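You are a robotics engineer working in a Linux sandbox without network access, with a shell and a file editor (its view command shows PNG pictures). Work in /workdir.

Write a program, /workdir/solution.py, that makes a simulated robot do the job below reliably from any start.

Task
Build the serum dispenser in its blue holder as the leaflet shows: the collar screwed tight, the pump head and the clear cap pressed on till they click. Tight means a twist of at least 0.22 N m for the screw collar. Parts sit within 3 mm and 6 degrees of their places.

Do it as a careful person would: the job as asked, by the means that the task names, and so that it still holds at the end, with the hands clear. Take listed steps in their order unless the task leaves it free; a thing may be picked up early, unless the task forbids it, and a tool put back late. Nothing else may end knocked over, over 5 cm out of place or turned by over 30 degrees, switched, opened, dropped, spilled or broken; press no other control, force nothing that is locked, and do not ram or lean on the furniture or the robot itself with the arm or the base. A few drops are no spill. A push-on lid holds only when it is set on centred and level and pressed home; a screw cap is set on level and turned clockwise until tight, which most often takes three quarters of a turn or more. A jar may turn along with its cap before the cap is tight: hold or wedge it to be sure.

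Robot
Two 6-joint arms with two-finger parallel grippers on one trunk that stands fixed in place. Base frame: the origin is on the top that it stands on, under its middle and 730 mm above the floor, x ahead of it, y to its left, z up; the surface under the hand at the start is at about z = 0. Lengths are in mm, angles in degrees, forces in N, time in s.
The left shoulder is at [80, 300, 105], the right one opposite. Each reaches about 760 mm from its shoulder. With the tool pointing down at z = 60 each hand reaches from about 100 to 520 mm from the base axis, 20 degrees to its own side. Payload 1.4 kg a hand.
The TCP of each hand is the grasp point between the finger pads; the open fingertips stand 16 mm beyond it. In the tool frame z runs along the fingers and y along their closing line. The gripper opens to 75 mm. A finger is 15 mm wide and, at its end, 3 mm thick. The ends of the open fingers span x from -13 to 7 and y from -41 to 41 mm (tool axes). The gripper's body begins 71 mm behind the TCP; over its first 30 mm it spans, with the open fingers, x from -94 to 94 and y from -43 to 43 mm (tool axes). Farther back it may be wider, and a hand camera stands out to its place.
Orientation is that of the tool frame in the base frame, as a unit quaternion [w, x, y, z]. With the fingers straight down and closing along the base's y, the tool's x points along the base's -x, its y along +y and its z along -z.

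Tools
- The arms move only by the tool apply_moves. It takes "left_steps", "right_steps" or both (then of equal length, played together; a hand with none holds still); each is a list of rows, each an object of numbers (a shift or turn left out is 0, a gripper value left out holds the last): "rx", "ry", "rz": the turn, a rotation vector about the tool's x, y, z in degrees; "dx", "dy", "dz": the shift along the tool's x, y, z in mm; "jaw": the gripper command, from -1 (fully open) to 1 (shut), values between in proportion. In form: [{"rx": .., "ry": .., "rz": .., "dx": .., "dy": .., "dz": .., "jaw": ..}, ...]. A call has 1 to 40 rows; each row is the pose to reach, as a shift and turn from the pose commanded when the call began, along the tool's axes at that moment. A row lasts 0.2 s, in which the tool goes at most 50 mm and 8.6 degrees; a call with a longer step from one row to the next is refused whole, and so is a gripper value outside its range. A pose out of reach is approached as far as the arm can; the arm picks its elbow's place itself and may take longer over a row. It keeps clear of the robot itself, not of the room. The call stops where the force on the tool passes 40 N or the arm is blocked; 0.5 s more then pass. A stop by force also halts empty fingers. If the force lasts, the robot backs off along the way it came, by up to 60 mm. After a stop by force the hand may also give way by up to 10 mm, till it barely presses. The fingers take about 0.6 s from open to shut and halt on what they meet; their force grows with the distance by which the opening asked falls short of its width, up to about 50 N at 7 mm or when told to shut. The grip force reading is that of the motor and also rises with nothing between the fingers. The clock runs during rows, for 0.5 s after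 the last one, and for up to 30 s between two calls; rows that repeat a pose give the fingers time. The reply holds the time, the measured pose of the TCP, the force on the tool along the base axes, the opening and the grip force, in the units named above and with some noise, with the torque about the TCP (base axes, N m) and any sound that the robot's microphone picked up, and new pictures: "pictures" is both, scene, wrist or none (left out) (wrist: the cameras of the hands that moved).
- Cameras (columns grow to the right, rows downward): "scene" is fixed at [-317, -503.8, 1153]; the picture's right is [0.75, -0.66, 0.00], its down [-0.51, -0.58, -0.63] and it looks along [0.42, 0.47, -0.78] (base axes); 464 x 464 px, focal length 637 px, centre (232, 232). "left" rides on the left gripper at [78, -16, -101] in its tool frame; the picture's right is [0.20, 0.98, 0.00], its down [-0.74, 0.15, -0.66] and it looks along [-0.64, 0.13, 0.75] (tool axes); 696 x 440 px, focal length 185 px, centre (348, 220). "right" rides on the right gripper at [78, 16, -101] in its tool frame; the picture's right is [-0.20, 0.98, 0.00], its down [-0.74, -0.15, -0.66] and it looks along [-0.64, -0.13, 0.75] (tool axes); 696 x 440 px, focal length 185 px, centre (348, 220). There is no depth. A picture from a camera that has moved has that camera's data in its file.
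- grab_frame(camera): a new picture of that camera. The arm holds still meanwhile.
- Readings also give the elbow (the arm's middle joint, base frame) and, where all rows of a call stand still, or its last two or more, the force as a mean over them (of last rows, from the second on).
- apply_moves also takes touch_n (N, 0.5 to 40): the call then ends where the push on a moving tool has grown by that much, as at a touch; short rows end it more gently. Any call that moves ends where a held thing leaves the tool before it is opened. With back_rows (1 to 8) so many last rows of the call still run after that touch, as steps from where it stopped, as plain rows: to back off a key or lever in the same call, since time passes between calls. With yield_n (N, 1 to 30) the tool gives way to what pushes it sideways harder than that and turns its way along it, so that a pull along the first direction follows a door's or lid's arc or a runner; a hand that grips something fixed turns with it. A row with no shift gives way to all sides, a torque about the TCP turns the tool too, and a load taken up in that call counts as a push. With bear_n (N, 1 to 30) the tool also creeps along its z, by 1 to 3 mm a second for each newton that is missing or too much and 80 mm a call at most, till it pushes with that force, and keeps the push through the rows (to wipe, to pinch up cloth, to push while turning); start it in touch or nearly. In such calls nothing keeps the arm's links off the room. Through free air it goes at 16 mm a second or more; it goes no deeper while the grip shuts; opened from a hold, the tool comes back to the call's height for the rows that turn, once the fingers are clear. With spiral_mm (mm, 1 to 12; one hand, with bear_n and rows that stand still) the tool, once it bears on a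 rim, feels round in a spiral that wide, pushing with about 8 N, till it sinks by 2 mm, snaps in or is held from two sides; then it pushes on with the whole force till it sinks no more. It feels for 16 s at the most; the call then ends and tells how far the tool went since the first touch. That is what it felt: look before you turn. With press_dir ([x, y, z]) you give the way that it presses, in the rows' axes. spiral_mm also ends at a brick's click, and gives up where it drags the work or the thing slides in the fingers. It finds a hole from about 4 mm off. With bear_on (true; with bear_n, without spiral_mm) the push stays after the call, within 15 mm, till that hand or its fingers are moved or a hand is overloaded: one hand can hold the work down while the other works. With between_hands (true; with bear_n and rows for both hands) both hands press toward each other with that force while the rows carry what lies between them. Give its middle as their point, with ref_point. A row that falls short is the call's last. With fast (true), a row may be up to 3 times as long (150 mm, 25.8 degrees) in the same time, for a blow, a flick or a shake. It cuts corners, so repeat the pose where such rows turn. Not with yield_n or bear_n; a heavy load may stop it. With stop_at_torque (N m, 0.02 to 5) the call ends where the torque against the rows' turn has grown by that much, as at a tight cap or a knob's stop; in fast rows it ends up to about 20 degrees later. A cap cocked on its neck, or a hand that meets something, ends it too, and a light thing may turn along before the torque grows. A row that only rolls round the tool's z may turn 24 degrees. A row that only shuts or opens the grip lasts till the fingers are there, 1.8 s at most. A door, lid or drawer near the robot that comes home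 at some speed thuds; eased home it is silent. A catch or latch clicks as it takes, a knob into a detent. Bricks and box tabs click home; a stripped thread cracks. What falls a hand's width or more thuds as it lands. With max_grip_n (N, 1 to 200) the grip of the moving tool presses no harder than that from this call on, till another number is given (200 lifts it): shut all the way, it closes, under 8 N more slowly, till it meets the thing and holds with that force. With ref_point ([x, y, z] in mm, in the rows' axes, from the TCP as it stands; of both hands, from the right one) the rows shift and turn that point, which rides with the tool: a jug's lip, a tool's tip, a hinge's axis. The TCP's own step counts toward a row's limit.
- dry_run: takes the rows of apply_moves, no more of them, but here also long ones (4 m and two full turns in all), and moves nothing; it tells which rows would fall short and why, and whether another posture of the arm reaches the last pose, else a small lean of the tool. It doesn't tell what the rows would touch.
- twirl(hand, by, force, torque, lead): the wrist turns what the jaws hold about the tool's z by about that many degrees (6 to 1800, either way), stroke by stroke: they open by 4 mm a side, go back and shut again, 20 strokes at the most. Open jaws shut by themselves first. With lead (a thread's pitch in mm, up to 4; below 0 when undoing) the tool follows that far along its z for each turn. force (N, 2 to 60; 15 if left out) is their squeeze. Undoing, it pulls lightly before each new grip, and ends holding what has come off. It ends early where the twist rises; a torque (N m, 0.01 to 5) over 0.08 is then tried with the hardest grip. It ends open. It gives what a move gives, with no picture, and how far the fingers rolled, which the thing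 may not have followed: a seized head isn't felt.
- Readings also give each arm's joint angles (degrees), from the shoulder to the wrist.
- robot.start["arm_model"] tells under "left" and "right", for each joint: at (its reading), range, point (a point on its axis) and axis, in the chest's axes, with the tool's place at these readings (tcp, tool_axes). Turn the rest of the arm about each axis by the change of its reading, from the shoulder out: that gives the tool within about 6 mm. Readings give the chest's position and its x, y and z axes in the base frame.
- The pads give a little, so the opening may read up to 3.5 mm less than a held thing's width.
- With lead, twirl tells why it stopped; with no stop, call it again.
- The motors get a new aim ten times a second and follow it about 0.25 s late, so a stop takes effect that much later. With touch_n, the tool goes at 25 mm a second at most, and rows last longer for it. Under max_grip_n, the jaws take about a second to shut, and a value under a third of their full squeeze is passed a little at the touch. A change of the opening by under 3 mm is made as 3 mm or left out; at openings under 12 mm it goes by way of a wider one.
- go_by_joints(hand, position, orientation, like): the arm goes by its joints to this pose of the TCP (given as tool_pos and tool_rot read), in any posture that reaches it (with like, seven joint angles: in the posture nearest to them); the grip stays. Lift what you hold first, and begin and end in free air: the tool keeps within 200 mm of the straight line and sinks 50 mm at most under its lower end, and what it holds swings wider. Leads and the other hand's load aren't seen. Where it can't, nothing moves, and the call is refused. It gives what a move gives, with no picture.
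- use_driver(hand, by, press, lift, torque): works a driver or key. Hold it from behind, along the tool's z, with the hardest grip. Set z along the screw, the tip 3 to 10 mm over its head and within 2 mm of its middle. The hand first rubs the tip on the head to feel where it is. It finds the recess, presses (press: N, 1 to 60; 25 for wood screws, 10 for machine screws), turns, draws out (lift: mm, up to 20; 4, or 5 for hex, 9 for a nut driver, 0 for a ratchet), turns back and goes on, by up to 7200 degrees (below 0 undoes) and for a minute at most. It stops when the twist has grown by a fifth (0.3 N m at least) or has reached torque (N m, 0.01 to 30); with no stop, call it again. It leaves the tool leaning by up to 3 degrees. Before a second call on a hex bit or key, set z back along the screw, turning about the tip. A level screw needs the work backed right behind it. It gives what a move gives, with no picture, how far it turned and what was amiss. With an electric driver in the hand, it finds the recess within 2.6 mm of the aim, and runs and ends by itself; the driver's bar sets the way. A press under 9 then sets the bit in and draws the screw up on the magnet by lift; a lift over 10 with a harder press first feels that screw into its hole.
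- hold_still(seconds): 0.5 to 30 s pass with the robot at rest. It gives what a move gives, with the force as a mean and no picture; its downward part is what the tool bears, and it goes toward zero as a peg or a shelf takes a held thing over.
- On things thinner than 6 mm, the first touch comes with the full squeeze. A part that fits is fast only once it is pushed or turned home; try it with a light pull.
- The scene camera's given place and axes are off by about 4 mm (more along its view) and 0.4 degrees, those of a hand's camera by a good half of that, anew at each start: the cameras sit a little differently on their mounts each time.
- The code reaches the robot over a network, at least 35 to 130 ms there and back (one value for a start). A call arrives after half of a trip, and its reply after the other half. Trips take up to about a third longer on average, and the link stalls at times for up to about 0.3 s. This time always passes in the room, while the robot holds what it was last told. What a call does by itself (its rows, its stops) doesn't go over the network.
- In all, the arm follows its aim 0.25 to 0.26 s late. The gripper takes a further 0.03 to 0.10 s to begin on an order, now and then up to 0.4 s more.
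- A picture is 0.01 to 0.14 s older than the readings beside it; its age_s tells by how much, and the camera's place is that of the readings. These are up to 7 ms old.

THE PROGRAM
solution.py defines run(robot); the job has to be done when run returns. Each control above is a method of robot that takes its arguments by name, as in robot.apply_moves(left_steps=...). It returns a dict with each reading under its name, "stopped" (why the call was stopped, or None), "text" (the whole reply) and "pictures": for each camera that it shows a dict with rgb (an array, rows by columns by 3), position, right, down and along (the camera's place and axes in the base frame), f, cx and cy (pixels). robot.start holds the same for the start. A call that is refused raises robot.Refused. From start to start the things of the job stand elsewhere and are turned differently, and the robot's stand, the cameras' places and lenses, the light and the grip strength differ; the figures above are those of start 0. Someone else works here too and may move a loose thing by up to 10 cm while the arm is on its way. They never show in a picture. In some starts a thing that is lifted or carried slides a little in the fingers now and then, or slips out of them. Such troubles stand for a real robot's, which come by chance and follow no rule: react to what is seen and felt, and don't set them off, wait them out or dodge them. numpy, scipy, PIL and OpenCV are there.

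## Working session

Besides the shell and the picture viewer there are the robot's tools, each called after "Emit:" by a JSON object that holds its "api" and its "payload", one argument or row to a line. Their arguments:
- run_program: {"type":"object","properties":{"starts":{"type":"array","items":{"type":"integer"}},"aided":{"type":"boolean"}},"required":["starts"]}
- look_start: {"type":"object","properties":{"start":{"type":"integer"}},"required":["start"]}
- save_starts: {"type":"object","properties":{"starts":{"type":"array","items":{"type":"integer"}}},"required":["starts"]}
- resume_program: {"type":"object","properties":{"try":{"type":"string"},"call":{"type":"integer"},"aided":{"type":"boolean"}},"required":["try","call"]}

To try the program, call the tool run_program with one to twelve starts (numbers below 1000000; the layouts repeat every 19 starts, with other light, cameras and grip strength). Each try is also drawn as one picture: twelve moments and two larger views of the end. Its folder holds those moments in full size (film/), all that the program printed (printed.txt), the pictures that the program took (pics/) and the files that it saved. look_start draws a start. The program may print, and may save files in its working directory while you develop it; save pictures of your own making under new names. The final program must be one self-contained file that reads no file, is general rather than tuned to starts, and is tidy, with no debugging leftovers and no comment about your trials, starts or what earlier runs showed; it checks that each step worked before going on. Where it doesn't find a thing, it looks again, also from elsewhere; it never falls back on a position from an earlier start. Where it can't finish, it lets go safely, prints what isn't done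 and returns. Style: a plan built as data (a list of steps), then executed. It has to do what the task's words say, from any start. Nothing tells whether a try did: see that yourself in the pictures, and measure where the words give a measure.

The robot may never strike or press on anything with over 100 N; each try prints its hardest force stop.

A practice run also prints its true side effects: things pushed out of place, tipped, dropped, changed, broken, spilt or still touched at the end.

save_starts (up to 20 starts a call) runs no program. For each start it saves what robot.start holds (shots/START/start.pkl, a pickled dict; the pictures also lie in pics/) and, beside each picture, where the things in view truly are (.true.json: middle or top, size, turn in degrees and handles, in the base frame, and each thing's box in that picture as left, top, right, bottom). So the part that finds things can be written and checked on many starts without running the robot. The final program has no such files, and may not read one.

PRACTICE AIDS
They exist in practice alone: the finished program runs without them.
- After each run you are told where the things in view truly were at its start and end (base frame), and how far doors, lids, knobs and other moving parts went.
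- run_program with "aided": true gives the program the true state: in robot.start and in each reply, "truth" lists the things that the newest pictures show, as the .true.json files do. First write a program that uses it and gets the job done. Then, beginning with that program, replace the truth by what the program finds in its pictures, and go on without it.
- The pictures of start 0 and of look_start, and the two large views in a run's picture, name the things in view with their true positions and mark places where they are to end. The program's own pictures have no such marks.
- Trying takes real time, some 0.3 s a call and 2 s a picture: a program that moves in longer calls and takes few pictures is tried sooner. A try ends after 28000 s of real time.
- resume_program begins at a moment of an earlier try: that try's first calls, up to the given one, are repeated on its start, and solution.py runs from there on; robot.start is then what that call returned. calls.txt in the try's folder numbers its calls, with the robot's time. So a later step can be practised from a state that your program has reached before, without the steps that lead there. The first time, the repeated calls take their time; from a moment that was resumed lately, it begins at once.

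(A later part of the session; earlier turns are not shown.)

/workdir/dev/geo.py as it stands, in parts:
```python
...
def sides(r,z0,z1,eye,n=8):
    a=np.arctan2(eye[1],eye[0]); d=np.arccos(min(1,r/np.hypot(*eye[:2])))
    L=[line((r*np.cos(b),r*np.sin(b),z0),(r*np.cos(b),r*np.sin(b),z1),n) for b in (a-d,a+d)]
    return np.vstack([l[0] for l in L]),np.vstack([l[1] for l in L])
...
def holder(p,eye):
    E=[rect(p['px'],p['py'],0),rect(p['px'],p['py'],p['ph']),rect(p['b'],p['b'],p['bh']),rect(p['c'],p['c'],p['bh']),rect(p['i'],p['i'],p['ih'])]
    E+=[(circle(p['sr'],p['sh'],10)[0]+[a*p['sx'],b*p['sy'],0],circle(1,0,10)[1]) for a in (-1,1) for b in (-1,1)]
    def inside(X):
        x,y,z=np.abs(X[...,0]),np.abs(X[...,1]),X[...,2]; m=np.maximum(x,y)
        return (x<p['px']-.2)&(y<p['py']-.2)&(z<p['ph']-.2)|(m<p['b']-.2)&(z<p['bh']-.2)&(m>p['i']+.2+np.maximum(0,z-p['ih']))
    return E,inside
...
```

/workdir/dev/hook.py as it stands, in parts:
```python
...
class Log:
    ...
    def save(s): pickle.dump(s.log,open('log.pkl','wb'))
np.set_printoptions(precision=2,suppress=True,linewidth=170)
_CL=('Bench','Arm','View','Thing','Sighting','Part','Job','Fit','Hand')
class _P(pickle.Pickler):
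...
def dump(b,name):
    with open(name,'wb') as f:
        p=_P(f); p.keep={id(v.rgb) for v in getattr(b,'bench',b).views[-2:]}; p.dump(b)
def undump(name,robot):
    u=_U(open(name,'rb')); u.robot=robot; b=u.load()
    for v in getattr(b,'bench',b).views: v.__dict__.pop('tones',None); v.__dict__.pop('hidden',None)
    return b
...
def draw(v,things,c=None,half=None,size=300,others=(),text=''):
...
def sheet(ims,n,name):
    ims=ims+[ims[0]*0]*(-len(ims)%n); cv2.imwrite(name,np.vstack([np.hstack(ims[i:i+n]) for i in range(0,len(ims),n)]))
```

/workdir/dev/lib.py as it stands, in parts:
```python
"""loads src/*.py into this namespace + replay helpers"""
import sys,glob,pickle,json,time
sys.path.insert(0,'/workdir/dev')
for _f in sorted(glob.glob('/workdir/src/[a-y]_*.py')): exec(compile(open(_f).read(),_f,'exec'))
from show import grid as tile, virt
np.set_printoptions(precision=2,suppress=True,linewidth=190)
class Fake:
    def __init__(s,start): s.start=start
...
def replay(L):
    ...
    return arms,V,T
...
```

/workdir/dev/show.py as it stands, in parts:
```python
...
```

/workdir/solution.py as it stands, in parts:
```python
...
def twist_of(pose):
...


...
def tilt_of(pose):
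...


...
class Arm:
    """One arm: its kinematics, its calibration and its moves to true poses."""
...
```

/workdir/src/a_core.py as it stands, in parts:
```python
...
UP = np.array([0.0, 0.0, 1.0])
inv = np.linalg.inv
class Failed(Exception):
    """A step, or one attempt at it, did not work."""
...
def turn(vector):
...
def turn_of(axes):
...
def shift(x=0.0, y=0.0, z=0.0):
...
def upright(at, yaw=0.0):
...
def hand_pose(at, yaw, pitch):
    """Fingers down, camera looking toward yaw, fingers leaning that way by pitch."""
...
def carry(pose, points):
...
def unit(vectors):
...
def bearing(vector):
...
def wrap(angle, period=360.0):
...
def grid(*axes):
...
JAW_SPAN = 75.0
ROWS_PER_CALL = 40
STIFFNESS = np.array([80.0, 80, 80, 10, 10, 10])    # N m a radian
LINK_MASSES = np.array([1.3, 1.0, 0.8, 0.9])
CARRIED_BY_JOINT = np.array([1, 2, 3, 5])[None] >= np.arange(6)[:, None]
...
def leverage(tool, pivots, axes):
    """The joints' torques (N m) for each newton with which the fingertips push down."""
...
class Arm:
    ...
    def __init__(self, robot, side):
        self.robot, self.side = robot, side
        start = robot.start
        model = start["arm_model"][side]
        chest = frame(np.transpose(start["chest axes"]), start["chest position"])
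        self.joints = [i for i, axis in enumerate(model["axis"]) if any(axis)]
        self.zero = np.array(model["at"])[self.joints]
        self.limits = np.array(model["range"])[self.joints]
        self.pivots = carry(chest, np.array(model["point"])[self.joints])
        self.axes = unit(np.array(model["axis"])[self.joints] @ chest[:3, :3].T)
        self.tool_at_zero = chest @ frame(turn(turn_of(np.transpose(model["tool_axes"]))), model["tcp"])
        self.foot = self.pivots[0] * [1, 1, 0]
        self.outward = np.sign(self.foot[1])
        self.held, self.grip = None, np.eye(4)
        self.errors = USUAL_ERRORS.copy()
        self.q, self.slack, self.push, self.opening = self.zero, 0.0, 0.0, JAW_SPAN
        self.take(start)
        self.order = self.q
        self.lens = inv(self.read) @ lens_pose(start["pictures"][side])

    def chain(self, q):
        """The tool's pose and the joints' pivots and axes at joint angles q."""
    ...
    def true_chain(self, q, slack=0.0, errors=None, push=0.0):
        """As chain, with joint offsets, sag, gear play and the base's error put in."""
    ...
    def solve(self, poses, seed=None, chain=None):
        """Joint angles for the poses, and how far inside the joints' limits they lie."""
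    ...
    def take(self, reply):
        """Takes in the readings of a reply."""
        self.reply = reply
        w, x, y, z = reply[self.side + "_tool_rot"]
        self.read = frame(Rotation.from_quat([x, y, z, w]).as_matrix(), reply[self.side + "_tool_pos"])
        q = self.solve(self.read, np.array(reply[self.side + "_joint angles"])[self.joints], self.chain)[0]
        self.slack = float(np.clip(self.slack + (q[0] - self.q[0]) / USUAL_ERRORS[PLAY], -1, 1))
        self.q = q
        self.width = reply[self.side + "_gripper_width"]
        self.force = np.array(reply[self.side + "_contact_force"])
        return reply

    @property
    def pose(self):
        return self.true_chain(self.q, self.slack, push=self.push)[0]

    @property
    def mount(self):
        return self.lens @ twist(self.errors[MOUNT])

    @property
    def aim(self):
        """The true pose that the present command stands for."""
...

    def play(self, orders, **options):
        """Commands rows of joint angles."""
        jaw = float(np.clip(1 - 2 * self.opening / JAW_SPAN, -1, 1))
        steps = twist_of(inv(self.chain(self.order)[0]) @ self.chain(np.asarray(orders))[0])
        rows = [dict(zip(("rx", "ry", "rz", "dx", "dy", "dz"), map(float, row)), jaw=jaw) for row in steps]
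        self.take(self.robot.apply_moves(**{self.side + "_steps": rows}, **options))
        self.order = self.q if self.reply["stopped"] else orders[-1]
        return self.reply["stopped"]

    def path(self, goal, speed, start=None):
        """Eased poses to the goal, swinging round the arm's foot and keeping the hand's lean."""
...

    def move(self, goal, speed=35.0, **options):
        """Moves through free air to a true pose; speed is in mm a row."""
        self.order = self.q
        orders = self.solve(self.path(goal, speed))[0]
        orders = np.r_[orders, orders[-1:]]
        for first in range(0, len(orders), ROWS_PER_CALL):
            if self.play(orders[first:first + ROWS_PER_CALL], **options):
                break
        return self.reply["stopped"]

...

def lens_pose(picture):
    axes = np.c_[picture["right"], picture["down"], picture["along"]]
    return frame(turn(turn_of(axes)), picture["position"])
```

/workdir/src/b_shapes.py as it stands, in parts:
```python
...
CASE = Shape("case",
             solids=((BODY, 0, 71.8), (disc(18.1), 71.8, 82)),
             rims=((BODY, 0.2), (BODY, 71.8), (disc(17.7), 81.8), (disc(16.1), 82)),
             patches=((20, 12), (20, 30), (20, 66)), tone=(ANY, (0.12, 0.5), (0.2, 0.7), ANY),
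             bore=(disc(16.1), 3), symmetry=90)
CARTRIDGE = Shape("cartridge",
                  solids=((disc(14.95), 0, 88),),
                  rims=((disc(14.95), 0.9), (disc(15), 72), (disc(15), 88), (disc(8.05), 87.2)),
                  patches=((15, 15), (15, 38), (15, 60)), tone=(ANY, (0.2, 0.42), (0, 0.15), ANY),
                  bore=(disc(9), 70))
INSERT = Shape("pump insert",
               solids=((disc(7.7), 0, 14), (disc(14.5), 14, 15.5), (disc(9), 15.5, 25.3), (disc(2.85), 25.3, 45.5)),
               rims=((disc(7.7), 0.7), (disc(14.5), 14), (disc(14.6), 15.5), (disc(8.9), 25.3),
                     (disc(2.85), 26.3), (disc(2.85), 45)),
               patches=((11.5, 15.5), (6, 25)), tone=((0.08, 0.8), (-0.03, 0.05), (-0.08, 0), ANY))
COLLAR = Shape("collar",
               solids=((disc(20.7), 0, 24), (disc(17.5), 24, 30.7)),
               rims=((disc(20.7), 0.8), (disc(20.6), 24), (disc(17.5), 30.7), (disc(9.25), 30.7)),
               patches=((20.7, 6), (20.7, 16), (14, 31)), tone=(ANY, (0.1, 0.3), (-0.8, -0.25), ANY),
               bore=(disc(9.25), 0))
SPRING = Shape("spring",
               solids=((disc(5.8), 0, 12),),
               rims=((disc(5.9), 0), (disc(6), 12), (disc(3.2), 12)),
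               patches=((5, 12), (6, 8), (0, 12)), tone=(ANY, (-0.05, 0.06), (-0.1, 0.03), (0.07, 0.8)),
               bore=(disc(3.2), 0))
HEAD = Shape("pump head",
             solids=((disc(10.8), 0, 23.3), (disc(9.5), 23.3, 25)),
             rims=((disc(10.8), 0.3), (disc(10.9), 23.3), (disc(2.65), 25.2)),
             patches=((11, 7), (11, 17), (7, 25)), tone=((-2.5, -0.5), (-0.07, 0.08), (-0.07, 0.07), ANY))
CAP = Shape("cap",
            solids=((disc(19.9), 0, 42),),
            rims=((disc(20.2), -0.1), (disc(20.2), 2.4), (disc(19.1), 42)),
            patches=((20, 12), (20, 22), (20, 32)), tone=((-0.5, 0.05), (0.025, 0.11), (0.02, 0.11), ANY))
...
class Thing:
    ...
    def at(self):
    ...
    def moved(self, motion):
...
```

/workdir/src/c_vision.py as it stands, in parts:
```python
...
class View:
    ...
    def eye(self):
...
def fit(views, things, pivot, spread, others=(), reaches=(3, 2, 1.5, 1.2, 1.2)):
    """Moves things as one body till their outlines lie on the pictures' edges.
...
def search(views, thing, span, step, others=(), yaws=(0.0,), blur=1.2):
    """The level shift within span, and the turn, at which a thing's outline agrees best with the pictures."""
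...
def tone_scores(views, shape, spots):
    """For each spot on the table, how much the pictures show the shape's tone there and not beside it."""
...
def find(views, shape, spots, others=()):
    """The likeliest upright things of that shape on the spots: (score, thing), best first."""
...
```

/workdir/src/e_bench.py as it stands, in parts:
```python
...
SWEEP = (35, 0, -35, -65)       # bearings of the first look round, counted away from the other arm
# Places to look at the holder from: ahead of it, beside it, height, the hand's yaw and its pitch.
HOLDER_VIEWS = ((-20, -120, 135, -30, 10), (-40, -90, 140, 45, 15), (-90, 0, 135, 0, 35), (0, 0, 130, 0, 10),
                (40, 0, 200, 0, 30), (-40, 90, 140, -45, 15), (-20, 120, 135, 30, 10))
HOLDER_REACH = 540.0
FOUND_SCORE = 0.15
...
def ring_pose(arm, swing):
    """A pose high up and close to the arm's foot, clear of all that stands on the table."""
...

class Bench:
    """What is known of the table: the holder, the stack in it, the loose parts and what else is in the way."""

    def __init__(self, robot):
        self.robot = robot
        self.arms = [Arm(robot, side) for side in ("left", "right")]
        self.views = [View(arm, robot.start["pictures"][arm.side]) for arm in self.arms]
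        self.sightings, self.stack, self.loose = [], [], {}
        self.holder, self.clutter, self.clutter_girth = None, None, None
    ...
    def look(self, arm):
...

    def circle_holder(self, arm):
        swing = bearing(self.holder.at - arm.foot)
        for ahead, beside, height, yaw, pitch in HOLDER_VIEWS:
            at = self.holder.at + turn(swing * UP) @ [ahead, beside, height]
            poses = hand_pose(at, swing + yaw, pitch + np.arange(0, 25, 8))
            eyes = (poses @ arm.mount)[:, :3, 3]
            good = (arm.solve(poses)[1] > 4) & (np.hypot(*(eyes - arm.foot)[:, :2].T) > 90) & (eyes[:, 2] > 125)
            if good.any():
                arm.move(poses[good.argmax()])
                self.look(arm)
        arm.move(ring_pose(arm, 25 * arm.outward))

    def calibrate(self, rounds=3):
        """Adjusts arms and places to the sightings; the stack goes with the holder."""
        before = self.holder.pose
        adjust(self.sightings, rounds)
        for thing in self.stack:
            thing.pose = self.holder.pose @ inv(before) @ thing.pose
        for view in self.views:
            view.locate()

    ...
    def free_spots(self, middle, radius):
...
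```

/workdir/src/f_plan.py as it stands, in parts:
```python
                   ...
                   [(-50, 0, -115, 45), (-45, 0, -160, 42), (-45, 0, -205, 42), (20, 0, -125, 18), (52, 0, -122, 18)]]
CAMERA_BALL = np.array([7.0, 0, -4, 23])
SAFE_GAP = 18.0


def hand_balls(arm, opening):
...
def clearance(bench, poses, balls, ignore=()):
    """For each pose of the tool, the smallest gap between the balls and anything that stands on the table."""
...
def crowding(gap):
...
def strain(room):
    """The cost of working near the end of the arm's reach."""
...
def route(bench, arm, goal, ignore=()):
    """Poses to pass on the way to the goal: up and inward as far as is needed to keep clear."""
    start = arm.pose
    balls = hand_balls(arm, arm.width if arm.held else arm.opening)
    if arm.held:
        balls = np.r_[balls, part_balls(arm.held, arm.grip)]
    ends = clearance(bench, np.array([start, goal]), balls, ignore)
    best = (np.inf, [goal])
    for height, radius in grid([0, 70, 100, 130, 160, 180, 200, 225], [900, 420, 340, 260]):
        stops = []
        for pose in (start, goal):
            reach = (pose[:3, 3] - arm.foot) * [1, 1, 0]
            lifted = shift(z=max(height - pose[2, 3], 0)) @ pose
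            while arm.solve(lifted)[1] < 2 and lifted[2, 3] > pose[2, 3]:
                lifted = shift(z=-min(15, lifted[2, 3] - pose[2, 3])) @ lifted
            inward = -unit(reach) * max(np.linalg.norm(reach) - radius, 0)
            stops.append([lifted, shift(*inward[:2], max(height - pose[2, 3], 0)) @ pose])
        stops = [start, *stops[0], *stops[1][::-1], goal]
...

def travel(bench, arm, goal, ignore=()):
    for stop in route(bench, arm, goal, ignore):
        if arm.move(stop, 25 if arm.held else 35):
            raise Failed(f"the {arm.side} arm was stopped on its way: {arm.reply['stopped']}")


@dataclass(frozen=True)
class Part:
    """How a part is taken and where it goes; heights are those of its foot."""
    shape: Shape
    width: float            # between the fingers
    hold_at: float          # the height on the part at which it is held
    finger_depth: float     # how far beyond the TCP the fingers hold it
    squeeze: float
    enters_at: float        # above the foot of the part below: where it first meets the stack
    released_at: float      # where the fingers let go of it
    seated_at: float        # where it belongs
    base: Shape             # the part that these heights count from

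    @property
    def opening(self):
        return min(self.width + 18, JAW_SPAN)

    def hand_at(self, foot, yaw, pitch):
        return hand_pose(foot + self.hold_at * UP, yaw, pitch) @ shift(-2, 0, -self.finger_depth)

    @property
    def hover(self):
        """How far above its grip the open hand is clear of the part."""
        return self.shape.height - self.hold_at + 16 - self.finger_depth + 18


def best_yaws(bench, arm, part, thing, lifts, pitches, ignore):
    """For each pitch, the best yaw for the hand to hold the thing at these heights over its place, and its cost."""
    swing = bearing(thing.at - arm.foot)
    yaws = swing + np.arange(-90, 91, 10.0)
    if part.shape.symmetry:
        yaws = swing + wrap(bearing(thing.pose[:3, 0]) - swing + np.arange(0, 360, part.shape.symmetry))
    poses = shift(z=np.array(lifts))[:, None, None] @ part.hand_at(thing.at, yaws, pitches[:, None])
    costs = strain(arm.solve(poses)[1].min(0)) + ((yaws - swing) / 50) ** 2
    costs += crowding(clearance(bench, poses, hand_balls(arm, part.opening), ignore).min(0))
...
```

```bash
cd /workdir && cp -r src dev/src_bak1 && python3 - <<'E'
import re
p='src/a_core.py'; s=open(p).read()
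a=s.index("    @property\n    def aim(self):"); b=s.index("    def play(self")
s=s[:a]+s[b:]
s=s.replace("""        self.q, self.slack, self.push, self.opening = self.zero, 0.0, 0.0, JAW_SPAN
        self.take(start)
        self.order = self.q
""","""        self.q, self.slack, self.push, self.opening, self.clicks = self.zero, 0.0, 0.0, JAW_SPAN, 0
        self.take(start)
        self.order, self.aim = self.q, self.pose
""")
s=s.replace("""        self.force = np.array(reply[self.side + "_contact_force"])
""","""        self.clicks += any(sound in str(reply.get("heard")) for sound in ("snap", "click"))
""")
s=s.replace("""        self.order = self.q if self.reply["stopped"] else orders[-1]
        return""","""        self.order = orders[-1]
        if self.reply["stopped"]:
            self.order, self.push = self.q, 0.0
            self.aim = self.pose
        return""")
a=s.index("    def move(self"); b=s.index("def lens_pose")
s=s[:a]+'''    def move(self, goal, speed=35.0):
        """Moves through free air to a true pose; speed is in mm a row."""
        if np.abs(self.order - self.q).max() > 1.5:
            self.order = self.q
        orders = self.solve(self.path(goal, speed))[0]
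        orders = np.r_[orders, orders[-1:]]
        self.aim, self.push = goal, 0.0
        for first in range(0, len(orders), ROWS_PER_CALL):
            if self.play(orders[first:first + ROWS_PER_CALL]):
                raise Failed(f"the {self.side} arm was stopped on its way: {self.reply['stopped']}")

    def lean(self, goal, push=0.0, rows=1):
        """Commands a pose nearby, and so far beyond it that the soft joints push down with that force there."""
        q = self.solve(goal, self.q, lambda q: self.true_chain(q, self.slack, push=push))[0]
        change = q + np.degrees(push * leverage(*self.chain(q)) / STIFFNESS) - self.order
        self.aim, self.push = goal, push
        rows = max(rows, int(np.abs(change).sum() / 3) + 1)
        return self.play(self.order + change * np.linspace(0, 1, rows + 1)[1:, None])

    def relax(self):
        """Takes all push and twist off what the hand touches."""
        self.lean(self.pose, rows=3)

    def nudge(self, change):
        """Shifts the aim a little, with a fading shake that frees the joints from their friction."""
        self.aim = shift(*change) @ self.aim
        slant = turn((bearing(self.aim[:3, 3] - self.foot) + 45) * UP)[:, 0]
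        self.play(self.solve(shift(*np.outer(slant, SHAKE)) @ self.aim, np.tile(self.q, (len(SHAKE), 1)))[0])

    def settle(self, goal, within=0.8):
        """Nudges the arm until it rests at the goal."""
        for gain in (0, 1, 0.8, 0.6):
            miss = goal[:3, 3] - self.pose[:3, 3]
            if np.linalg.norm(miss) < within:
                break
            self.nudge(gain * miss)

    def feed(self, depth, limit, step=5.0):
        """Goes straight down, pushing the harder the more it is held up, till that depth, that push or a click."""
        line, top, clicks, push = self.aim, self.pose[2, 3], self.clicks, self.push
        for _ in range(60):
            sunk = top - self.pose[2, 3]
            if sunk > depth - 0.7 or push >= limit or self.clicks > clicks:
                break
            wanted = min(sunk + step, depth + 1.5)
            if self.lean(shift(z=top - wanted - line[2, 3]) @ line, push, 2):
                break
            push = max(push + SOFTNESS * (self.pose[2, 3] - self.aim[2, 3] - 1), 0)

    def feel_round(self, force, width):
        """Bears down and feels in a spiral for the way in."""
        down = -UP @ self.pose[:3, :3]
        self.play([self.order] * 5, bear_n=force, spiral_mm=width, press_dir=[float(x) for x in down])
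        self.order, self.aim = self.q, self.pose

    def set_jaw(self, opening, force=200, rows=4):
        self.opening = opening
        self.play([self.order] * rows, max_grip_n=force)


'''+s[b:]
s=s.replace("LINK_MASSES =","SOFTNESS = 0.65                                     # N for each mm that the hand is held off its aim\nSHAKE = np.array([3, -2.5, 2, -1.6, 1.2, -0.8, 0.4, 0, 0])\nLINK_MASSES =")
open(p,'w').write(s)

p='src/f_plan.py'; s=open(p).read()
s=s.replace("""    for height, radius in grid([0, 70, 100, 130, 160, 180, 200, 225], [900, 420, 340, 260]):
""","""    floor = TRAVEL_HEIGHT + start[2, 3] - (carry(start, balls[:, :3])[:, 2] - balls[:, 3]).min()
    for height, radius in grid(floor + np.array([0, 30, 55, 80, -25, -50, -100]), [900, 420, 340, 260]):
""")
s=s.replace("SAFE_GAP = 18.0\n","SAFE_GAP = 18.0\nTRAVEL_HEIGHT = 98.0    # above any loose part, wherever it may have been put\n")
a=s.index("def travel("); 
s=s[:a]+'''def travel(bench, arm, goal, ignore=()):
    for stop in route(bench, arm, goal, ignore):
        arm.move(stop, 25 if arm.held else 35)


def hand_at(tips, yaw, pitch):
    """The hand's pose that has its fingertips round that point, their lowest corner level with it."""
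    raised = tips + np.multiply.outer(5 * np.sin(np.radians(pitch)), UP)
    return hand_pose(raised, yaw, pitch) @ shift(*-FINGERTIP)


def best_yaws(bench, arm, thing, heights, opening, ignore):
    """For each pitch, the best yaw for the fingertips to pass these heights over a thing's foot, and its cost."""
    swing = bearing(thing.at - arm.foot)
    yaws = swing + np.arange(-90, 91, 10.0)
    if thing.shape.symmetry:
        yaws = swing + wrap(bearing(thing.pose[:3, 0]) - swing + np.arange(0, 360, thing.shape.symmetry))
    poses = shift(z=np.array(heights))[:, None, None] @ hand_at(thing.at, yaws, PITCHES[:, None])
    costs = strain(arm.solve(poses)[1].min(0)) + ((yaws - swing) / 50) ** 2
    costs += crowding(clearance(bench, poses, hand_balls(arm, opening), ignore).min(0))
    return yaws[costs.argmin(1)], costs.min(1)


def plan_hand(bench, places, opening, arms=None):
    """The arm, pitch and a yaw for each place that serve them all most easily; a place is (thing, heights, ignore)."""
    options = []
    for arm in arms or bench.workers:
        yaws, costs = zip(*(best_yaws(bench, arm, thing, heights, opening, ignore) for thing, heights, ignore in places))
        costs = np.sum(costs, axis=0) + (PITCHES / 12) ** 2
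        best = costs.argmin()
        options.append((costs[best], arm, PITCHES[best], *np.array(yaws)[:, best]))
    cost, *choice = min(options, key=lambda option: option[0])
    if not np.isfinite(cost):
        raise Failed(f"the {places[0][0].shape.name} is out of reach")
    return choice


def plan_strokes(bench, tips, opening):
    """The arm, pitch and first yaw that allow the longest clockwise turn round the stack, and that turn."""
    options = []
    for arm in bench.workers:
        yaws = bearing(tips - arm.foot) + np.arange(96, -97, -8.0)
        for pitch in (0, 2.5, 5, 7.5, 10, 15, 20):
            poses = hand_at(tips, yaws, pitch)
            gaps = clearance(bench, poses, hand_balls(arm, opening), [bench.holder, *bench.stack])
            free = np.r_[False, (arm.solve(poses)[1] > 4) & (gaps > SAFE_GAP), False]
            for first, end in np.flatnonzero(np.diff(free)).reshape(-1, 2):
                span = yaws[first] - yaws[end - 1]
                options.append((span - 4 * pitch, arm, pitch, yaws[first], span))
    if not options or max(option[0] for option in options) < 0:
        raise Failed("the hand has no room to turn round the stack")
    return max(options, key=lambda option: option[0])[1:]
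'''
s=s.replace("CAMERA_BALL =","FINGERTIP = np.array([2.0, 0, 17])\nPITCHES = np.arange(0, 41, 2.5)\nCAMERA_BALL =")
open(p,'w').write(s)

p='src/e_bench.py'; s=open(p).read()
a=s.index("    def circle_holder"); b=s.index("    def calibrate")
s=s[:a]+'''    def circle_holder(self, arm):
        for pose in viewpoints(arm, self.holder.at):
            arm.move(pose)
            self.look(arm)
        arm.move(ring_pose(arm, 25 * arm.outward))

'''+s[b:]
s=s.replace('''class Bench:''','''def viewpoints(arm, middle):
    """The poses within the arm's reach from which to look at a place from several sides."""
    swing = bearing(middle - arm.foot)
    for ahead, beside, height, yaw, pitch in VIEWPOINTS:
        poses = hand_pose(middle + turn(swing * UP) @ [ahead, beside, height], swing + yaw, pitch + np.arange(0, 25, 8))
        eyes = (poses @ arm.mount)[:, :3, 3]
        good = (arm.solve(poses)[1] > 4) & (np.hypot(*(eyes - arm.foot)[:, :2].T) > 90) & (eyes[:, 2] > 125)
        if good.any():
            yield poses[good.argmax()]


class Bench:''')
s=s.replace("""# Places to look at the holder from: ahead of it, beside it, height, the hand's yaw and its pitch.
HOLDER_VIEWS = ((-20, -120, 135, -30, 10), (-40, -90, 140, 45, 15), (-90, 0, 135, 0, 35), (0, 0, 130, 0, 10),
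                (40""","""# Where to look at a place from: ahead of it, beside it, height, the hand's yaw and its pitch.
VIEWPOINTS = ((-20, -120, 135, -30, 10), (-40, -90, 140, 45, 15), (-90, 0, 135, 0, 35), (0, 0, 130, 0, 10),
              (40""")
open(p,'w').write(s)
E
cat > src/g_parts.py <<'E'


# ------------------------------------------------------------------ the parts

@dataclass(frozen=True)
class Part:
    """How a part is held and how it goes in. Heights in the stack are those of its foot above the table."""
    shape: Shape
    width: float            # what the gripper reads when it holds the part
    tips: float             # how far above the part's foot the fingertips end
    squeeze: float
    meets_at: float         # where it first can touch the stack
    let_go_at: float        # the fingers carry it no deeper
    seat: float
    push: float             # the most force with which it is pushed in
    pressed: tuple = None   # a tight fit is pressed home with the fingertips: (height on the part, opening)
    clicks: bool = False

    @property
    def opening(self):
        return min(self.width + 18, JAW_SPAN)

    @property
    def above(self):
        """The height over the part's foot at which the fingertips are clear of it."""
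        return self.shape.height + 12


PARTS = {part.shape: part for part in (
    Part(CASE, 39.6, 48, 30, meets_at=38, let_go_at=10, seat=10, push=4),
    Part(CARTRIDGE, 29.6, 70, 40, meets_at=92, let_go_at=26, seat=14, push=28, pressed=(88, 19)),
    Part(INSERT, 4.8, 30, 50, meets_at=102, let_go_at=88, seat=88, push=28, pressed=(25.3, 9)),
    Part(COLLAR, 41, 7, 30, meets_at=103.5, let_go_at=88, seat=88, push=11),
    Part(SPRING, 10.8, 4, 15, meets_at=133.5, let_go_at=114, seat=114, push=4),
    Part(HEAD, 20.8, 8, 50, meets_at=133.5, let_go_at=119.5, seat=119.5, push=28, pressed=(25, 9), clicks=True),
    Part(CAP, 39.8, 16, 35, meets_at=116, let_go_at=107, seat=107, push=28, pressed=(42, 24), clicks=True))}
E
cat > src/h_skills.py <<'E'


# ------------------------------------------------------------------ the work

ATTEMPTS = 5
LOOK_HEIGHT = 62.0          # of the fingertips at the first look at a part
THREAD_PITCH = 3.0
TIGHT_SEAT = 82.0           # the collar's height when it is screwed down
TWIST_PER_DEGREE = 0.155    # N m for each degree that the hand trails its aim about the upright
TIGHT_TWIST = 0.33          # beyond the twist of the free run


def glance(view, thing, others, span):
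    """A thing that stands near its known place, as the picture shows it; None if it is not there."""
    shape = thing.shape
    others = [other for other in others if other is not thing]
    guess = search([view], thing, span, 1.5, others, np.arange(-9, 10, 3) if shape.symmetry else (0,))[1]
    seen = fit([view], [guess], guess.pose, [0, 0, 3 if shape.symmetry else 0, 2, 2, 0], others)
    found = guess.moved(seen.motion)
    tone = tone_scores([view], shape, found.at[None])[0]
    return found if seen.count > 12 and seen.match > 0.5 and tone > 0.1 else None


class Builder:
    """The skills that build the dispenser."""

    def __init__(self, robot):
        self.bench = Bench(robot)
        self.arm = self.bench.arms[0]
        self.axis = None        # the foot of the stack's axis, as the working arm last saw it
        self.yaw = None         # of the hand over the stack
        self.taken = None       # the held part as it stood, and the hand's yaw there

    # ---- seeing

    def in_hand(self, view):
        return [Thing(self.arm.held, view.tool @ self.arm.grip)] if self.arm.held else []

    def see_held(self, view):
        """Measures how the held part sits in the fingers."""
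        arm, [thing] = self.arm, self.in_hand(view)
        if arm.width < PARTS[arm.held].width - 3:
            arm.held = None
            raise Failed(f"the {thing.shape.name} has left the fingers")
        seen = fit([view], [thing], view.tool @ shift(2, 0, 8), [0.3, 2, 1, 0.5, 0.3, 2], self.bench.things)
        arm.grip = inv(view.tool) @ seen.motion @ thing.pose

    def see_stack(self, view):
        """Measures where the holder is for this arm, and where the stack stands in it."""
        bench, held = self.bench, self.in_hand(view)
        drift = fit([view], [bench.holder], bench.holder.pose, [0.15, 0.15, 0.3, 1, 1, 0.7], bench.stack + held).motion
        stack = [thing.moved(drift) for thing in bench.stack]
        if stack:
            seen = fit([view], stack, stack[0].pose, [0, 0, 2, 1, 1, 0], [bench.holder.moved(drift)] + held)
            for thing in bench.stack:
                thing.pose = inv(drift) @ seen.motion @ drift @ thing.pose
        base = (bench.stack or [bench.holder])[0]
        self.axis = drift @ upright(base.at * [1, 1, 0], bearing(base.pose[:3, 0]))
        return drift

    def measure(self, shape, heights):
        """The height, near one of those given, at which a part sits on the stack; None if it is not seen there."""
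        view = self.bench.look(self.arm)
        drift = self.see_stack(view)
        others = [thing.moved(drift) for thing in self.bench.things]
        first = not self.bench.stack
        spread = [0, 0, 3, 1.5, 1.5, 1] if first else [0.3, 0.3, 0, 0.25, 0.25, 2]
        guesses = [Thing(shape, self.axis @ shift(z=height)) for height in heights]
        seen, guess = max(((fit([view], [guess], guess.pose, spread, others), guess) for guess in guesses),
                          key=lambda pair: pair[0].match)
        return (inv(self.axis) @ seen.motion @ guess.pose)[2, 3] if seen.match > 0.45 else None

    def hunt(self, shape, last=None):
        """Looks for a loose part: round its last place first, then all over the table."""
        bench = self.bench
        tours = [(arm, bench.holder.at, 420) for arm in bench.workers]
        if last is not None:
            tours.insert(0, (self.arm, last, 150))
        for arm, middle, radius in tours:
            self.use(arm)
            views, reach = [], middle - arm.foot
            for pose in viewpoints(arm, arm.foot + unit(reach) * np.clip(np.linalg.norm(reach), 280, 380)):
                if clearance(bench, pose, hand_balls(arm, arm.opening)) < SAFE_GAP:
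                    continue
                travel(bench, arm, pose)
                views.append(bench.look(arm))
                found = find(views, shape, bench.free_spots(middle, radius), bench.things) if len(views) > 2 else []
                if found and found[0][0] > FOUND_SCORE:
                    bench.loose[shape] = found[0][1]
                    return
        raise Failed(f"the {shape.name} was not found")

    # ---- moving

    def use(self, arm):
        """Parks the arm that worked last if it is the other one's turn."""
        if arm is not self.arm:
            self.park()
            self.arm = arm

    def park(self):
        poses = (ring_pose(self.arm, swing * self.arm.outward) for swing in (25, -25, -50))
        goal = next(pose for pose in poses if np.linalg.norm((pose[:3, 3] - self.bench.holder.at)[:2]) > 150)
        travel(self.bench, self.arm, goal)

    def let_go(self, opening, rise):
        """Takes the push off, opens the fingers and draws the hand straight up."""
        arm = self.arm
        arm.relax()
        arm.held = None
        arm.set_jaw(opening)
        arm.move(shift(z=rise) @ arm.pose, 10)

    def carrying(self, foot, yaw):
        """The pose of the hand, at about that yaw, that stands the held part on that foot."""
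        arm = self.arm
        spin = yaw + 90 - bearing((foot @ inv(arm.grip))[:3, 1])
        if arm.held.symmetry:
            spin -= wrap(spin, arm.held.symmetry)
        return foot @ upright(np.zeros(3), spin) @ inv(arm.grip)

    def over_stack(self, height):
        return self.carrying(self.axis @ shift(z=height), self.yaw)

    @property
    def foot_height(self):
        return (inv(self.axis) @ self.arm.pose @ self.arm.grip)[2, 3]

    @property
    def stack_top(self):
        return max(thing.at[2] + thing.shape.height for thing in [self.bench.holder, *self.bench.stack])

    def on_stack(self, shape, height):
        base = (self.bench.stack or [self.bench.holder])[0]
        return Thing(shape, shift(z=height - base.at[2]) @ base.pose)

    # ---- taking and putting

    def pick(self, part):
        """Grips a loose part, following it by eye till the fingers are round it."""
        bench, shape = self.bench, part.shape
        if shape not in bench.loose:
            self.hunt(shape)
        thing = bench.loose[shape]
        heights = [max(LOOK_HEIGHT, part.above + 20), part.above - 4, part.tips]
        at_stack = (self.on_stack(shape, 0), part.tips + np.array([part.let_go_at, max(self.stack_top, part.meets_at) + 8]),
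                    [thing, bench.holder, *bench.stack])
        arm, pitch, yaw, self.yaw = plan_hand(bench, [(thing, heights, [thing]), at_stack], part.opening)
        self.use(arm)
        arm.opening = part.opening
        yaw -= bearing(thing.pose[:3, 0])

        def grasp(height):
            return hand_at(thing.at + height * UP, yaw + bearing(thing.pose[:3, 0]), pitch)

        travel(bench, arm, grasp(heights[0]))
        for height, span in zip(heights, (12, 6, 3)):
            if height == part.tips:
                arm.move(grasp(height + 5), 8)
            else:
                arm.move(grasp(height), 12)
            seen = glance(bench.look(arm), thing, bench.things, span)
            if seen is None:
                arm.move(shift(z=heights[0] - height) @ arm.pose, 12)
                self.hunt(shape, bench.loose.pop(shape).at)
                raise Failed(f"the {shape.name} was not where it had been")
            thing.pose = seen.pose
        arm.settle(grasp(part.tips + 3))
        arm.nudge(grasp(part.tips)[:3, 3] - arm.pose[:3, 3])
        arm.set_jaw(0, part.squeeze, 7)
        view = bench.look(arm)
        seen = glance(view, thing, bench.things, 3)
        if seen is None or abs(arm.width - part.width) > 3:
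            self.let_go(part.opening, heights[0] - part.tips)
            raise Failed(f"the {shape.name} was not gripped")
        del bench.loose[shape]
        arm.held, arm.grip, self.taken = shape, inv(view.tool) @ seen.pose, (seen, yaw + bearing(seen.pose[:3, 0]))

    def line_up(self, height, within):
        """Brings the held part over the stack's axis by eye."""
        arm = self.arm
        for gain in (1, 1, 0.8, 0.7, 0.6, 0.5):
            view = self.bench.look(arm)
            self.see_held(view)
            self.see_stack(view)
            goal = self.over_stack(height)
            if np.linalg.norm(turn_of(goal[:3, :3] @ arm.pose[:3, :3].T)) > 1.5:
                arm.move(goal, 8)
                arm.nudge(np.zeros(3))
                continue
            miss = self.axis[:3, 3] + height * self.axis[:3, 2] - (view.tool @ arm.grip)[:3, 3]
            if np.linalg.norm(miss * [1, 1, 0.25]) < within:
                break
            arm.nudge(gain * miss)

    def put(self, part, feel):
        """Carries the held part to the stack and pushes it in."""
        bench, arm = self.bench, self.arm
        self.axis = self.on_stack(part.shape, 0).pose
        clear = max(self.stack_top, part.meets_at) + 6
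        travel(bench, arm, self.over_stack(clear + 6))
        for height in dict.fromkeys((clear, part.meets_at + 6)):
            arm.move(self.over_stack(height), 8)
            arm.nudge(np.zeros(3))
            self.line_up(height, 0.4 if height == part.meets_at + 6 else 1.5)
        clicks, depth = arm.clicks, part.let_go_at - (3 if part.let_go_at == part.seat else 0)
        if not feel:
            arm.feed(self.foot_height - depth, part.push)
        if arm.clicks == clicks and self.foot_height > part.let_go_at + 3 and (feel or not part.pressed):
            arm.relax()
            arm.feel_round(min(part.push, 10), 3)
            if arm.clicks == clicks:
                arm.feed(self.foot_height - depth, part.push)
        if arm.clicks == clicks and self.foot_height > (part.meets_at + part.let_go_at) / 2 + 3:
            arm.relax()
            arm.move(self.over_stack(clear), 8)
            raise Failed(f"the {part.shape.name} did not go in")
        felt = self.foot_height
        self.let_go(part.opening, part.above - part.tips + 3)
        return felt

    def press(self, part, height):
        """Presses a part on the stack home with the fingertips."""
        bench, (spot, opening) = self.bench, part.pressed
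        thing = self.on_stack(part.shape, 0)
        start = height + part.above
        arm, pitch, yaw = plan_hand(bench, [(thing, [start, part.seat + spot], [bench.holder, *bench.stack])],
                                    opening, [self.arm])
        arm.move(shift(z=max(start - (arm.pose @ shift(*FINGERTIP))[2, 3], 0)) @ arm.pose, 10)
        arm.opening = opening
        goal = hand_at(self.axis[:3, 3] + (start - 6) * UP, yaw, pitch)
        arm.move(goal, 10)
        arm.settle(goal)
        arm.feed(start - 6 - part.seat - spot + 3, 30)
        arm.relax()
        arm.move(shift(z=4) @ goal, 10)
        arm.set_jaw(part.opening)

    def fit_part(self, shape):
        """Fetches a part, puts it in its place on the stack and checks that it sits there."""
        part, height, refusals = PARTS[shape], None, 0
        for _ in range(ATTEMPTS):
            try:
                if not self.arm.held:
                    self.pick(part)
                clicks = self.arm.clicks
                refusals += 1
                felt = self.put(part, refusals > 1)
                break
            except Failed as trouble:
                print(f"{trouble}; trying again")
        else:
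            raise Failed(f"the {shape.name} could not be put in")
        for presses_left in (2, 1, 0):
            height = self.measure(shape, np.arange(part.seat, max(felt, part.seat) + 7, 3))
            clicked = self.arm.clicks > clicks
            if height is not None and abs(height - part.seat) < 2 and (clicked or not part.clicks or presses_left < 2):
                self.bench.stack.append(self.on_stack(shape, part.seat))
                return
            if not (part.pressed and presses_left):
                break
            self.press(part, felt if height is None else height)
        raise Failed(f"the {shape.name} does not sit in its place")

    # ---- screwing

    def twist_on(self, hold, angle, rows):
        """Turns the gripped collar clockwise to that angle from the pose hold; gives the twist that it takes."""
        arm, middle = self.arm, self.axis[:3, 3]
        goal = upright(middle, -angle) @ shift(*-middle) @ hold
        arm.lean(shift(z=arm.pose[2, 3] - goal[2, 3]) @ goal, 4, rows)
        return TWIST_PER_DEGREE * turn_of(arm.pose[:3, :3] @ goal[:3, :3].T)[2]

    def screw_tight(self, shape):
        """Screws the collar down stroke by stroke, then tightens it in small steps to a measured twist."""
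        bench, part = self.bench, PARTS[shape]
        height = bench.stack.pop().at[2]
        arm, pitch, yaw, span = plan_strokes(bench, self.axis[:3, 3] + (height + part.tips) * UP, part.opening)
        bench.stack.append(self.on_stack(shape, height))
        self.use(arm)
        arm.opening = part.opening
        travel(bench, arm, hand_at(self.axis[:3, 3] + (height + part.above + 14) * UP, yaw, pitch), bench.stack)
        bench.stack.pop()
        free_run, twist, turned, down = [0.14], 0.0, 0.0, False
        while twist < np.median(free_run) + TIGHT_TWIST:
            if turned > 1500:
                raise Failed(f"the {shape.name} does not get tight")
            goal = hand_at(self.axis[:3, 3] + (height + part.tips) * UP, yaw, pitch)
            arm.move(goal, 10)
            arm.settle(goal, 1.2)
            arm.set_jaw(0, 50 if down else part.squeeze, 7)
            hold, angle = arm.pose, 0.0
            while angle < span and twist < np.median(free_run) + TIGHT_TWIST:
                angle = min(angle + (2 if down else 16), span)
                twist = self.twist_on(hold, angle, 1)
                if not down and twist > np.median(free_run) + 0.12:
                    down = True
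                    arm.set_jaw(0, 50, 3)
                elif not down:
                    free_run.append(twist)
            turned += angle
            height = max(height - THREAD_PITCH * angle / 360, TIGHT_SEAT)
            if angle < span or twist >= np.median(free_run) + TIGHT_TWIST:
                self.twist_on(hold, angle - twist / TWIST_PER_DEGREE - 4, 2)
            arm.relax()
            arm.set_jaw(part.opening)
        arm.move(shift(z=part.above - part.tips + 14) @ arm.pose, 10)
        height = self.measure(shape, (TIGHT_SEAT, TIGHT_SEAT + 3, part.seat))
        bench.stack.append(self.on_stack(shape, TIGHT_SEAT))
        if height is None or height > TIGHT_SEAT + 2:
            raise Failed(f"the {shape.name} is not screwed down")

    def survey(self):
        self.bench.survey((CASE, CARTRIDGE, COLLAR, HEAD, CAP, INSERT, SPRING))
E
cat > src/z_main.py <<'E'


# ------------------------------------------------------------------ the plan

PLAN = (
    ("find the holder and the parts", Builder.survey),
    ("stand the case in the holder", Builder.fit_part, CASE),
    ("push the cartridge into the case", Builder.fit_part, CARTRIDGE),
    ("press the pump insert into the cartridge", Builder.fit_part, INSERT),
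    ("set the collar on the case's neck", Builder.fit_part, COLLAR),
    ("screw the collar tight", Builder.screw_tight, COLLAR),
    ("set the spring over the pump's stem", Builder.fit_part, SPRING),
    ("press the pump head on till it clicks", Builder.fit_part, HEAD),
    ("press the cap on till it clicks", Builder.fit_part, CAP),
    ("take the hands clear", Builder.park),
)


def run(robot):
    builder = Builder(robot)
    for number, (words, skill, *arguments) in enumerate(PLAN):
        try:
            skill(builder, *arguments)
        except (Failed, robot.Refused) as trouble:
            print(f"Stopped: {trouble}. Not done: {'; '.join(step[0] for step in PLAN[number:])}.")
            return
        print(f"Done: {words}.")
E
cat dev/t1.py | head -30
```

```text
from lib import *
def draw(v,things,c=None,half=None,size=300,others=()):
    """upright crop with outline"""
    pic=dict(rgb=v.rgb,position=v.eye,right=v.camera[:3,0],down=v.camera[:3,1],along=v.camera[:3,2],f=v.focal,cx=v.centre[0],cy=v.centre[1])
    C=things[0].middle if c is None else np.asarray(c,float); half=half or max(things[0].shape.height*.7,things[0].shape.radius*1.2)+6
    im=virt(pic,C,half,size); a=C-v.eye; D=np.linalg.norm(a); a=a/D; r=unit(np.cross(a,UP)); d=np.cross(a,r)
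    for t in things:
        P=v.trace(t,list(things)+list(others))[0]-v.eye; uv=np.c_[P@r,P@d]/(P@a)[:,None]*D/half*size/2+size/2-.5
        for u in uv: cv2.circle(im,(int(u[0]*16),int(u[1]*16)),13,(0,255,0),-1,cv2.LINE_AA,4)
    return im
def label(im,s):
    cv2.putText(im,s,(3,14),0,.45,(0,0,0),3); cv2.putText(im,s,(3,14),0,.45,(0,255,255),1); return im
HOLD={0:(250,100),13:(250,100),5:(250,0),11:(250,450),18:(300,300),**{k:(300,0) for k in (1,2,3,12,14,17)},**{k:(250,50) for k in (4,6,9)},**{k:(300,100) for k in (7,8,10,15,16)}}
if __name__=='__main__':
    s=int(sys.argv[1]); arms,V,T=replay(survey_log(s)); ims=[]
    H=Thing(HOLDER,upright([*HOLD[s],0]))
    for v in V:
        if not v.shows(H.middle): continue
        t0=time.time(); sc,t=search([v],H,36,3,yaws=(-6,-3,0,3,6),blur=1.8); t1=time.time()
        f=fit([v],[t],t.pose,[3,3,3,10,10,10],reaches=(5,4,3,2,1.5,1.2,1.2)); t=t.moved(f.motion)
        print(v.k,v.arm.side,round(sc,2),round(f.match,2),f.count,twist_of(inv(H.pose)@t.pose),round(t1-t0,2),round(time.time()-t1,2))
        ims.append(label(draw(v,[t],size=260),f'{v.k} {f.match:.2f}'))
    cv2.imwrite('/workdir/dev/v.png',tile(ims,6))
```

```bash
cd /workdir && df -h /workdir | tail -1 && rm -f dev/sfm_*.pkl dev/ra.pkl dev/rb.pkl && cat > dev/mk.sh <<'E'
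#!/bin/bash
# usage: mk.sh [driver.py]  -> solution.py = src (+ hook + driver)
if [ -z "$1" ]; then cat /workdir/src/[a-z]_*.py > /workdir/solution.py
else cat /workdir/src/[a-z]_*.py /workdir/dev/hook.py /workdir/dev/spy.py /workdir/dev/$1 > /workdir/solution.py; fi
python3 -m py_compile /workdir/solution.py
E
sed -i "s/'Job','Fit','Hand')/'Builder','Fit')/" dev/hook.py
sed -i "s/\[a-y\]_/[a-z]_/" dev/lib.py
cat > dev/spy.py <<'E'

# ---- dev logging
import builtins,traceback
IM=[]; LINES=[]; R=[None]
def say(*a): LINES.append(f'{R[0].n:4d} '+' '.join(str(x) for x in a))
def print(*a): say('##',*a); builtins.print(R[0].n,*a)
def r1(x): return np.round(np.asarray(x,float),1)
def spy(owner,name,after):
    f=getattr(owner,name) if owner else globals()[name]
    def g(*a,**k):
        pre=after(None,True,*a,**k)
        try: r=f(*a,**k)
        except Failed as e: say(name,'FAILED',e); raise
        after(r,pre,*a,**k); return r
    if owner: setattr(owner,name,g)
    else: globals()[name]=g
FITS=[]
_fit=fit
def fit(*a,**k):
    r=_fit(*a,**k); FITS.append(r); del FITS[:-12]; return r
def fs(f): return f'm{f.match:.2f}/{f.count}'
def _glance(r,pre,view,thing,others,span):
    if pre is True: return 0
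    say('glance',thing.shape.name,None if r is None else r1((r.at-thing.at)[:2]),fs(FITS[-1]),'tone %.2f'%tone_scores([view],thing.shape,(r or thing).at[None])[0],'tip z %.1f'%(view.tool@shift(*FINGERTIP))[2,3],'w',view.width)
    if r is None or view.width<PARTS[thing.shape].width+5: IM.append(draw(view,[r or thing],half=50 if r else 110,size=220,text=f'{R[0].n} glance'))
spy(None,'glance',_glance)
def _held(r,pre,b,view):
    if pre is True: return b.arm.grip.copy()
    c=shift(2,0,8); say('  held',r1(twist_of(inv(c)@b.arm.grip@inv(pre)@c)),fs(FITS[-1]),'w',b.arm.width)
spy(Builder,'see_held',_held)
def _stack(r,pre,b,view):
    if pre is True: return 0
    n=2 if b.bench.stack else 1; H=b.bench.holder.pose
    say('  stack drift',r1((r@H)[:3,3]-H[:3,3]),'case',r1(twist_of(inv(H)@b.bench.stack[0].pose)[2:5]) if n==2 else '',*[fs(f) for f in FITS[-n:]],'| foot',r1((inv(b.axis)@view.tool@b.arm.grip)[:3,3]) if b.arm.held else '','tilt %.1f'%tilt_of(view.tool@b.arm.grip) if b.arm.held else '')
spy(Builder,'see_stack',_stack)
def _line(r,pre,b,h,w):
    if pre is True: return 0
    v=b.bench.views[-1]; t=b.in_hand(v)
    if w<1: IM.append(draw(v,t+[b.bench.holder]+b.bench.stack,c=t[0].at,half=55,size=220,text=f'{R[0].n} lined'))
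spy(Builder,'line_up',_line)
def _meas(r,pre,b,shape,hs):
    if pre is True: return 0
    say('measure',shape.name,None if r is None else round(r,1),*[fs(f) for f in FITS[-len(hs):]])
    t=Thing(shape,b.axis@shift(z=hs[0] if r is None else r)); IM.append(draw(b.bench.views[-1],[t,b.bench.holder]+b.bench.stack,c=t.at+UP*shape.height*.7,half=55,size=220,text=f'{R[0].n} sits'))
spy(Builder,'measure',_meas)
TR=[]
_lean=Arm.lean
def lean(arm,goal,push=0.0,rows=1):
    r=_lean(arm,goal,push,rows); P=arm.pose@(arm.grip if arm.held else shift(*FINGERTIP))
    TR.append(f"{P[2,3]:.1f}@{push:.0f}/{arm.reply[arm.side+'_contact_force'][2]:.0f}"+(' '+arm.reply['heard'] if 'heard' in arm.reply else '')+(' STOP '+r if r else '')); return r
Arm.lean=lean
def _feed(r,pre,arm,*a,**k):
    if pre is True: TR.clear(); return arm.pose
    say('feed',r1(a),' '.join(TR),'| side',r1((arm.pose-pre)[:2,3]),'w',arm.width)
spy(Arm,'feed',_feed)
def _feel(r,pre,arm,*a):
    if pre is True: return arm.pose
    say('spiral',r1((arm.pose-pre)[:3,3]),arm.reply['stopped'],arm.reply.get('heard',''))
spy(Arm,'feel_round',_feel)
def _settle(r,pre,arm,goal,*a):
    if pre is True: return (R[0].n,goal[:3,3]-arm.pose[:3,3])
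    say('  settle',r1(pre[1]),'->',r1(goal[:3,3]-arm.pose[:3,3]),R[0].n-pre[0])
spy(Arm,'settle',_settle)
def _plan(r,pre,*a,**k):
    if pre is True: return 0
    say('plan',r[0].side,r1(r[1:]))
spy(None,'plan_hand',_plan); spy(None,'plan_strokes',_plan)
def _tw(r,pre,b,hold,angle,rows):
    if pre is True: return 0
    s=f"{angle:.0f}:{r:.2f}/{b.arm.reply[b.arm.side+'_ft_torque'][2]:.2f}"+(' '+b.arm.reply['heard'] if 'heard' in b.arm.reply else '')
    if LINES and 'twist' in LINES[-1]: LINES[-1]+=' '+s
    else: say('twist z %.1f w %.1f'%((b.arm.pose@shift(*FINGERTIP))[2,3],b.arm.width),s)
spy(Builder,'twist_on',_tw)
def _hunt(r,pre,b,shape,last=None):
    if pre is True: return 0
    say('hunt',shape.name,r1(b.bench.loose[shape].at),'was',None if last is None else r1(last))
spy(Builder,'hunt',_hunt)
_take=Arm.take
def take(arm,reply):
    if R[0] and reply.get('heard') and reply is not getattr(arm,'reply',None): say('HEARD',reply['heard'])
    return _take(arm,reply)
Arm.take=take
def play_plan(robot,ck=None,n=0,first=0,last=99,extra=None):
    R[0]=robot=Log(robot,n)
    if ck:
        b=undump(ck,robot)
        for a in b.bench.arms: a.take(robot.start)
    else: b=Builder(robot)
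    t0=_time.time()
    try:
        for number,(words,skill,*args) in list(enumerate(PLAN))[first:last]:
            say('=====',number,words)
            getattr(b,skill.__name__)(*args)
            say('time',round(_time.time()-t0),'robot',b.arm.reply['t'])
            keep=b.bench.views,b.bench.sightings; b.bench.views=b.bench.views[-1:]; b.bench.sightings=[]; dump(b,f'ck{number+1}_{robot.n}.pkl'); b.bench.views,b.bench.sightings=keep
        if extra: extra(b)
        builtins.print('ALL DONE',robot.n,round(_time.time()-t0))
    except Failed as e: print('STOPPED',words,e)
    except Exception: say(traceback.format_exc()); builtins.print(traceback.format_exc()[-600:])
    finally:
        robot.save(); open('spy.txt','w').write('\n'.join(LINES)+'\n')
        if IM: sheet(IM,7,'spy.png')
E
cat > dev/w.py <<'E'
def run(robot): play_plan(robot)
E
dev/mk.sh w.py && wc solution.py
```

```text
/dev/vda        252G  3.4G   78G   5% /
 1586  8865 77927 solution.py
```

Emit:
{"api": "run_program", "payload": {
  "starts": [0]
}}

```text
start 0: the program ran to its end; ended at 682 s after 386 calls; force stops 0; side effects: none; picture: runs/027_start0/film.png
truly, at the start (base frame, mm): square outer case middle [242.0, 213.0, 41.0], turned -89.0 degrees; serum cartridge middle [118.0, 113.0, 44.0], turned 7.0 degrees; pump insert middle [361.0, 222.0, 23.0], turned 62.0 degrees; return spring middle [393.0, 171.0, 6.0], turned -150.0 degrees; screw collar middle [144.0, -23.0, 15.0], turned -16.0 degrees; pump head middle [175.0, 184.0, 13.0], turned 78.0 degrees; clear cap middle [277.0, -43.0, 21.0], turned 34.0 degrees; yellow hose plug middle [289.0, -185.0, 7.0], turned 180.0 degrees; black hose plug middle [243.0, -185.0, 7.0], turned 180.0 degrees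; white hose plug middle [197.0, -185.0, 7.0], turned 180.0 degrees; pump stand middle [230.0, 290.0, 7.0], turned -90.0 degrees; red hose plug middle [151.0, -185.0, 7.0], turned 180.0 degrees; serum dispenser leaflet middle [523.0, 107.0, 133.0], turned -89.0 degrees; hose chart middle [547.0, -550.0, 114.0], turned -90.0 degrees
truly, at the end (base frame, mm): square outer case middle [250.0, 100.0, 51.0], turned 180.0 degrees; pump insert middle [250.0, 100.0, 111.0], turned 29.0 degrees; return spring middle [251.0, 100.0, 120.0], turned 157.0 degrees; screw collar middle [250.0, 100.0, 97.0], turned 8.0 degrees; pump head middle [175.0, 184.0, 13.0], turned 78.0 degrees; clear cap middle [277.0, -43.0, 21.0], turned 34.0 degrees; pump stand middle [230.0, 290.0, 7.0], turned -90.0 degrees; black hose plug middle [243.0, -185.0, 7.0], turned 180.0 degrees; yellow hose plug middle [289.0, -185.0, 7.0], turned 180.0 degrees; white hose plug middle [197.0, -185.0, 7.0], turned 180.0 degrees; serum dispenser leaflet middle [523.0, 107.0, 133.0], turned -89.0 degrees; red hose plug middle [151.0, -185.0, 7.0], turned 180.0 degrees; hose chart middle [547.0, -550.0, 114.0], turned -90.0 degrees
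343 the spring was not gripped; trying again
386 STOPPED set the spring over the pump's stem the spring does not sit in its place
```

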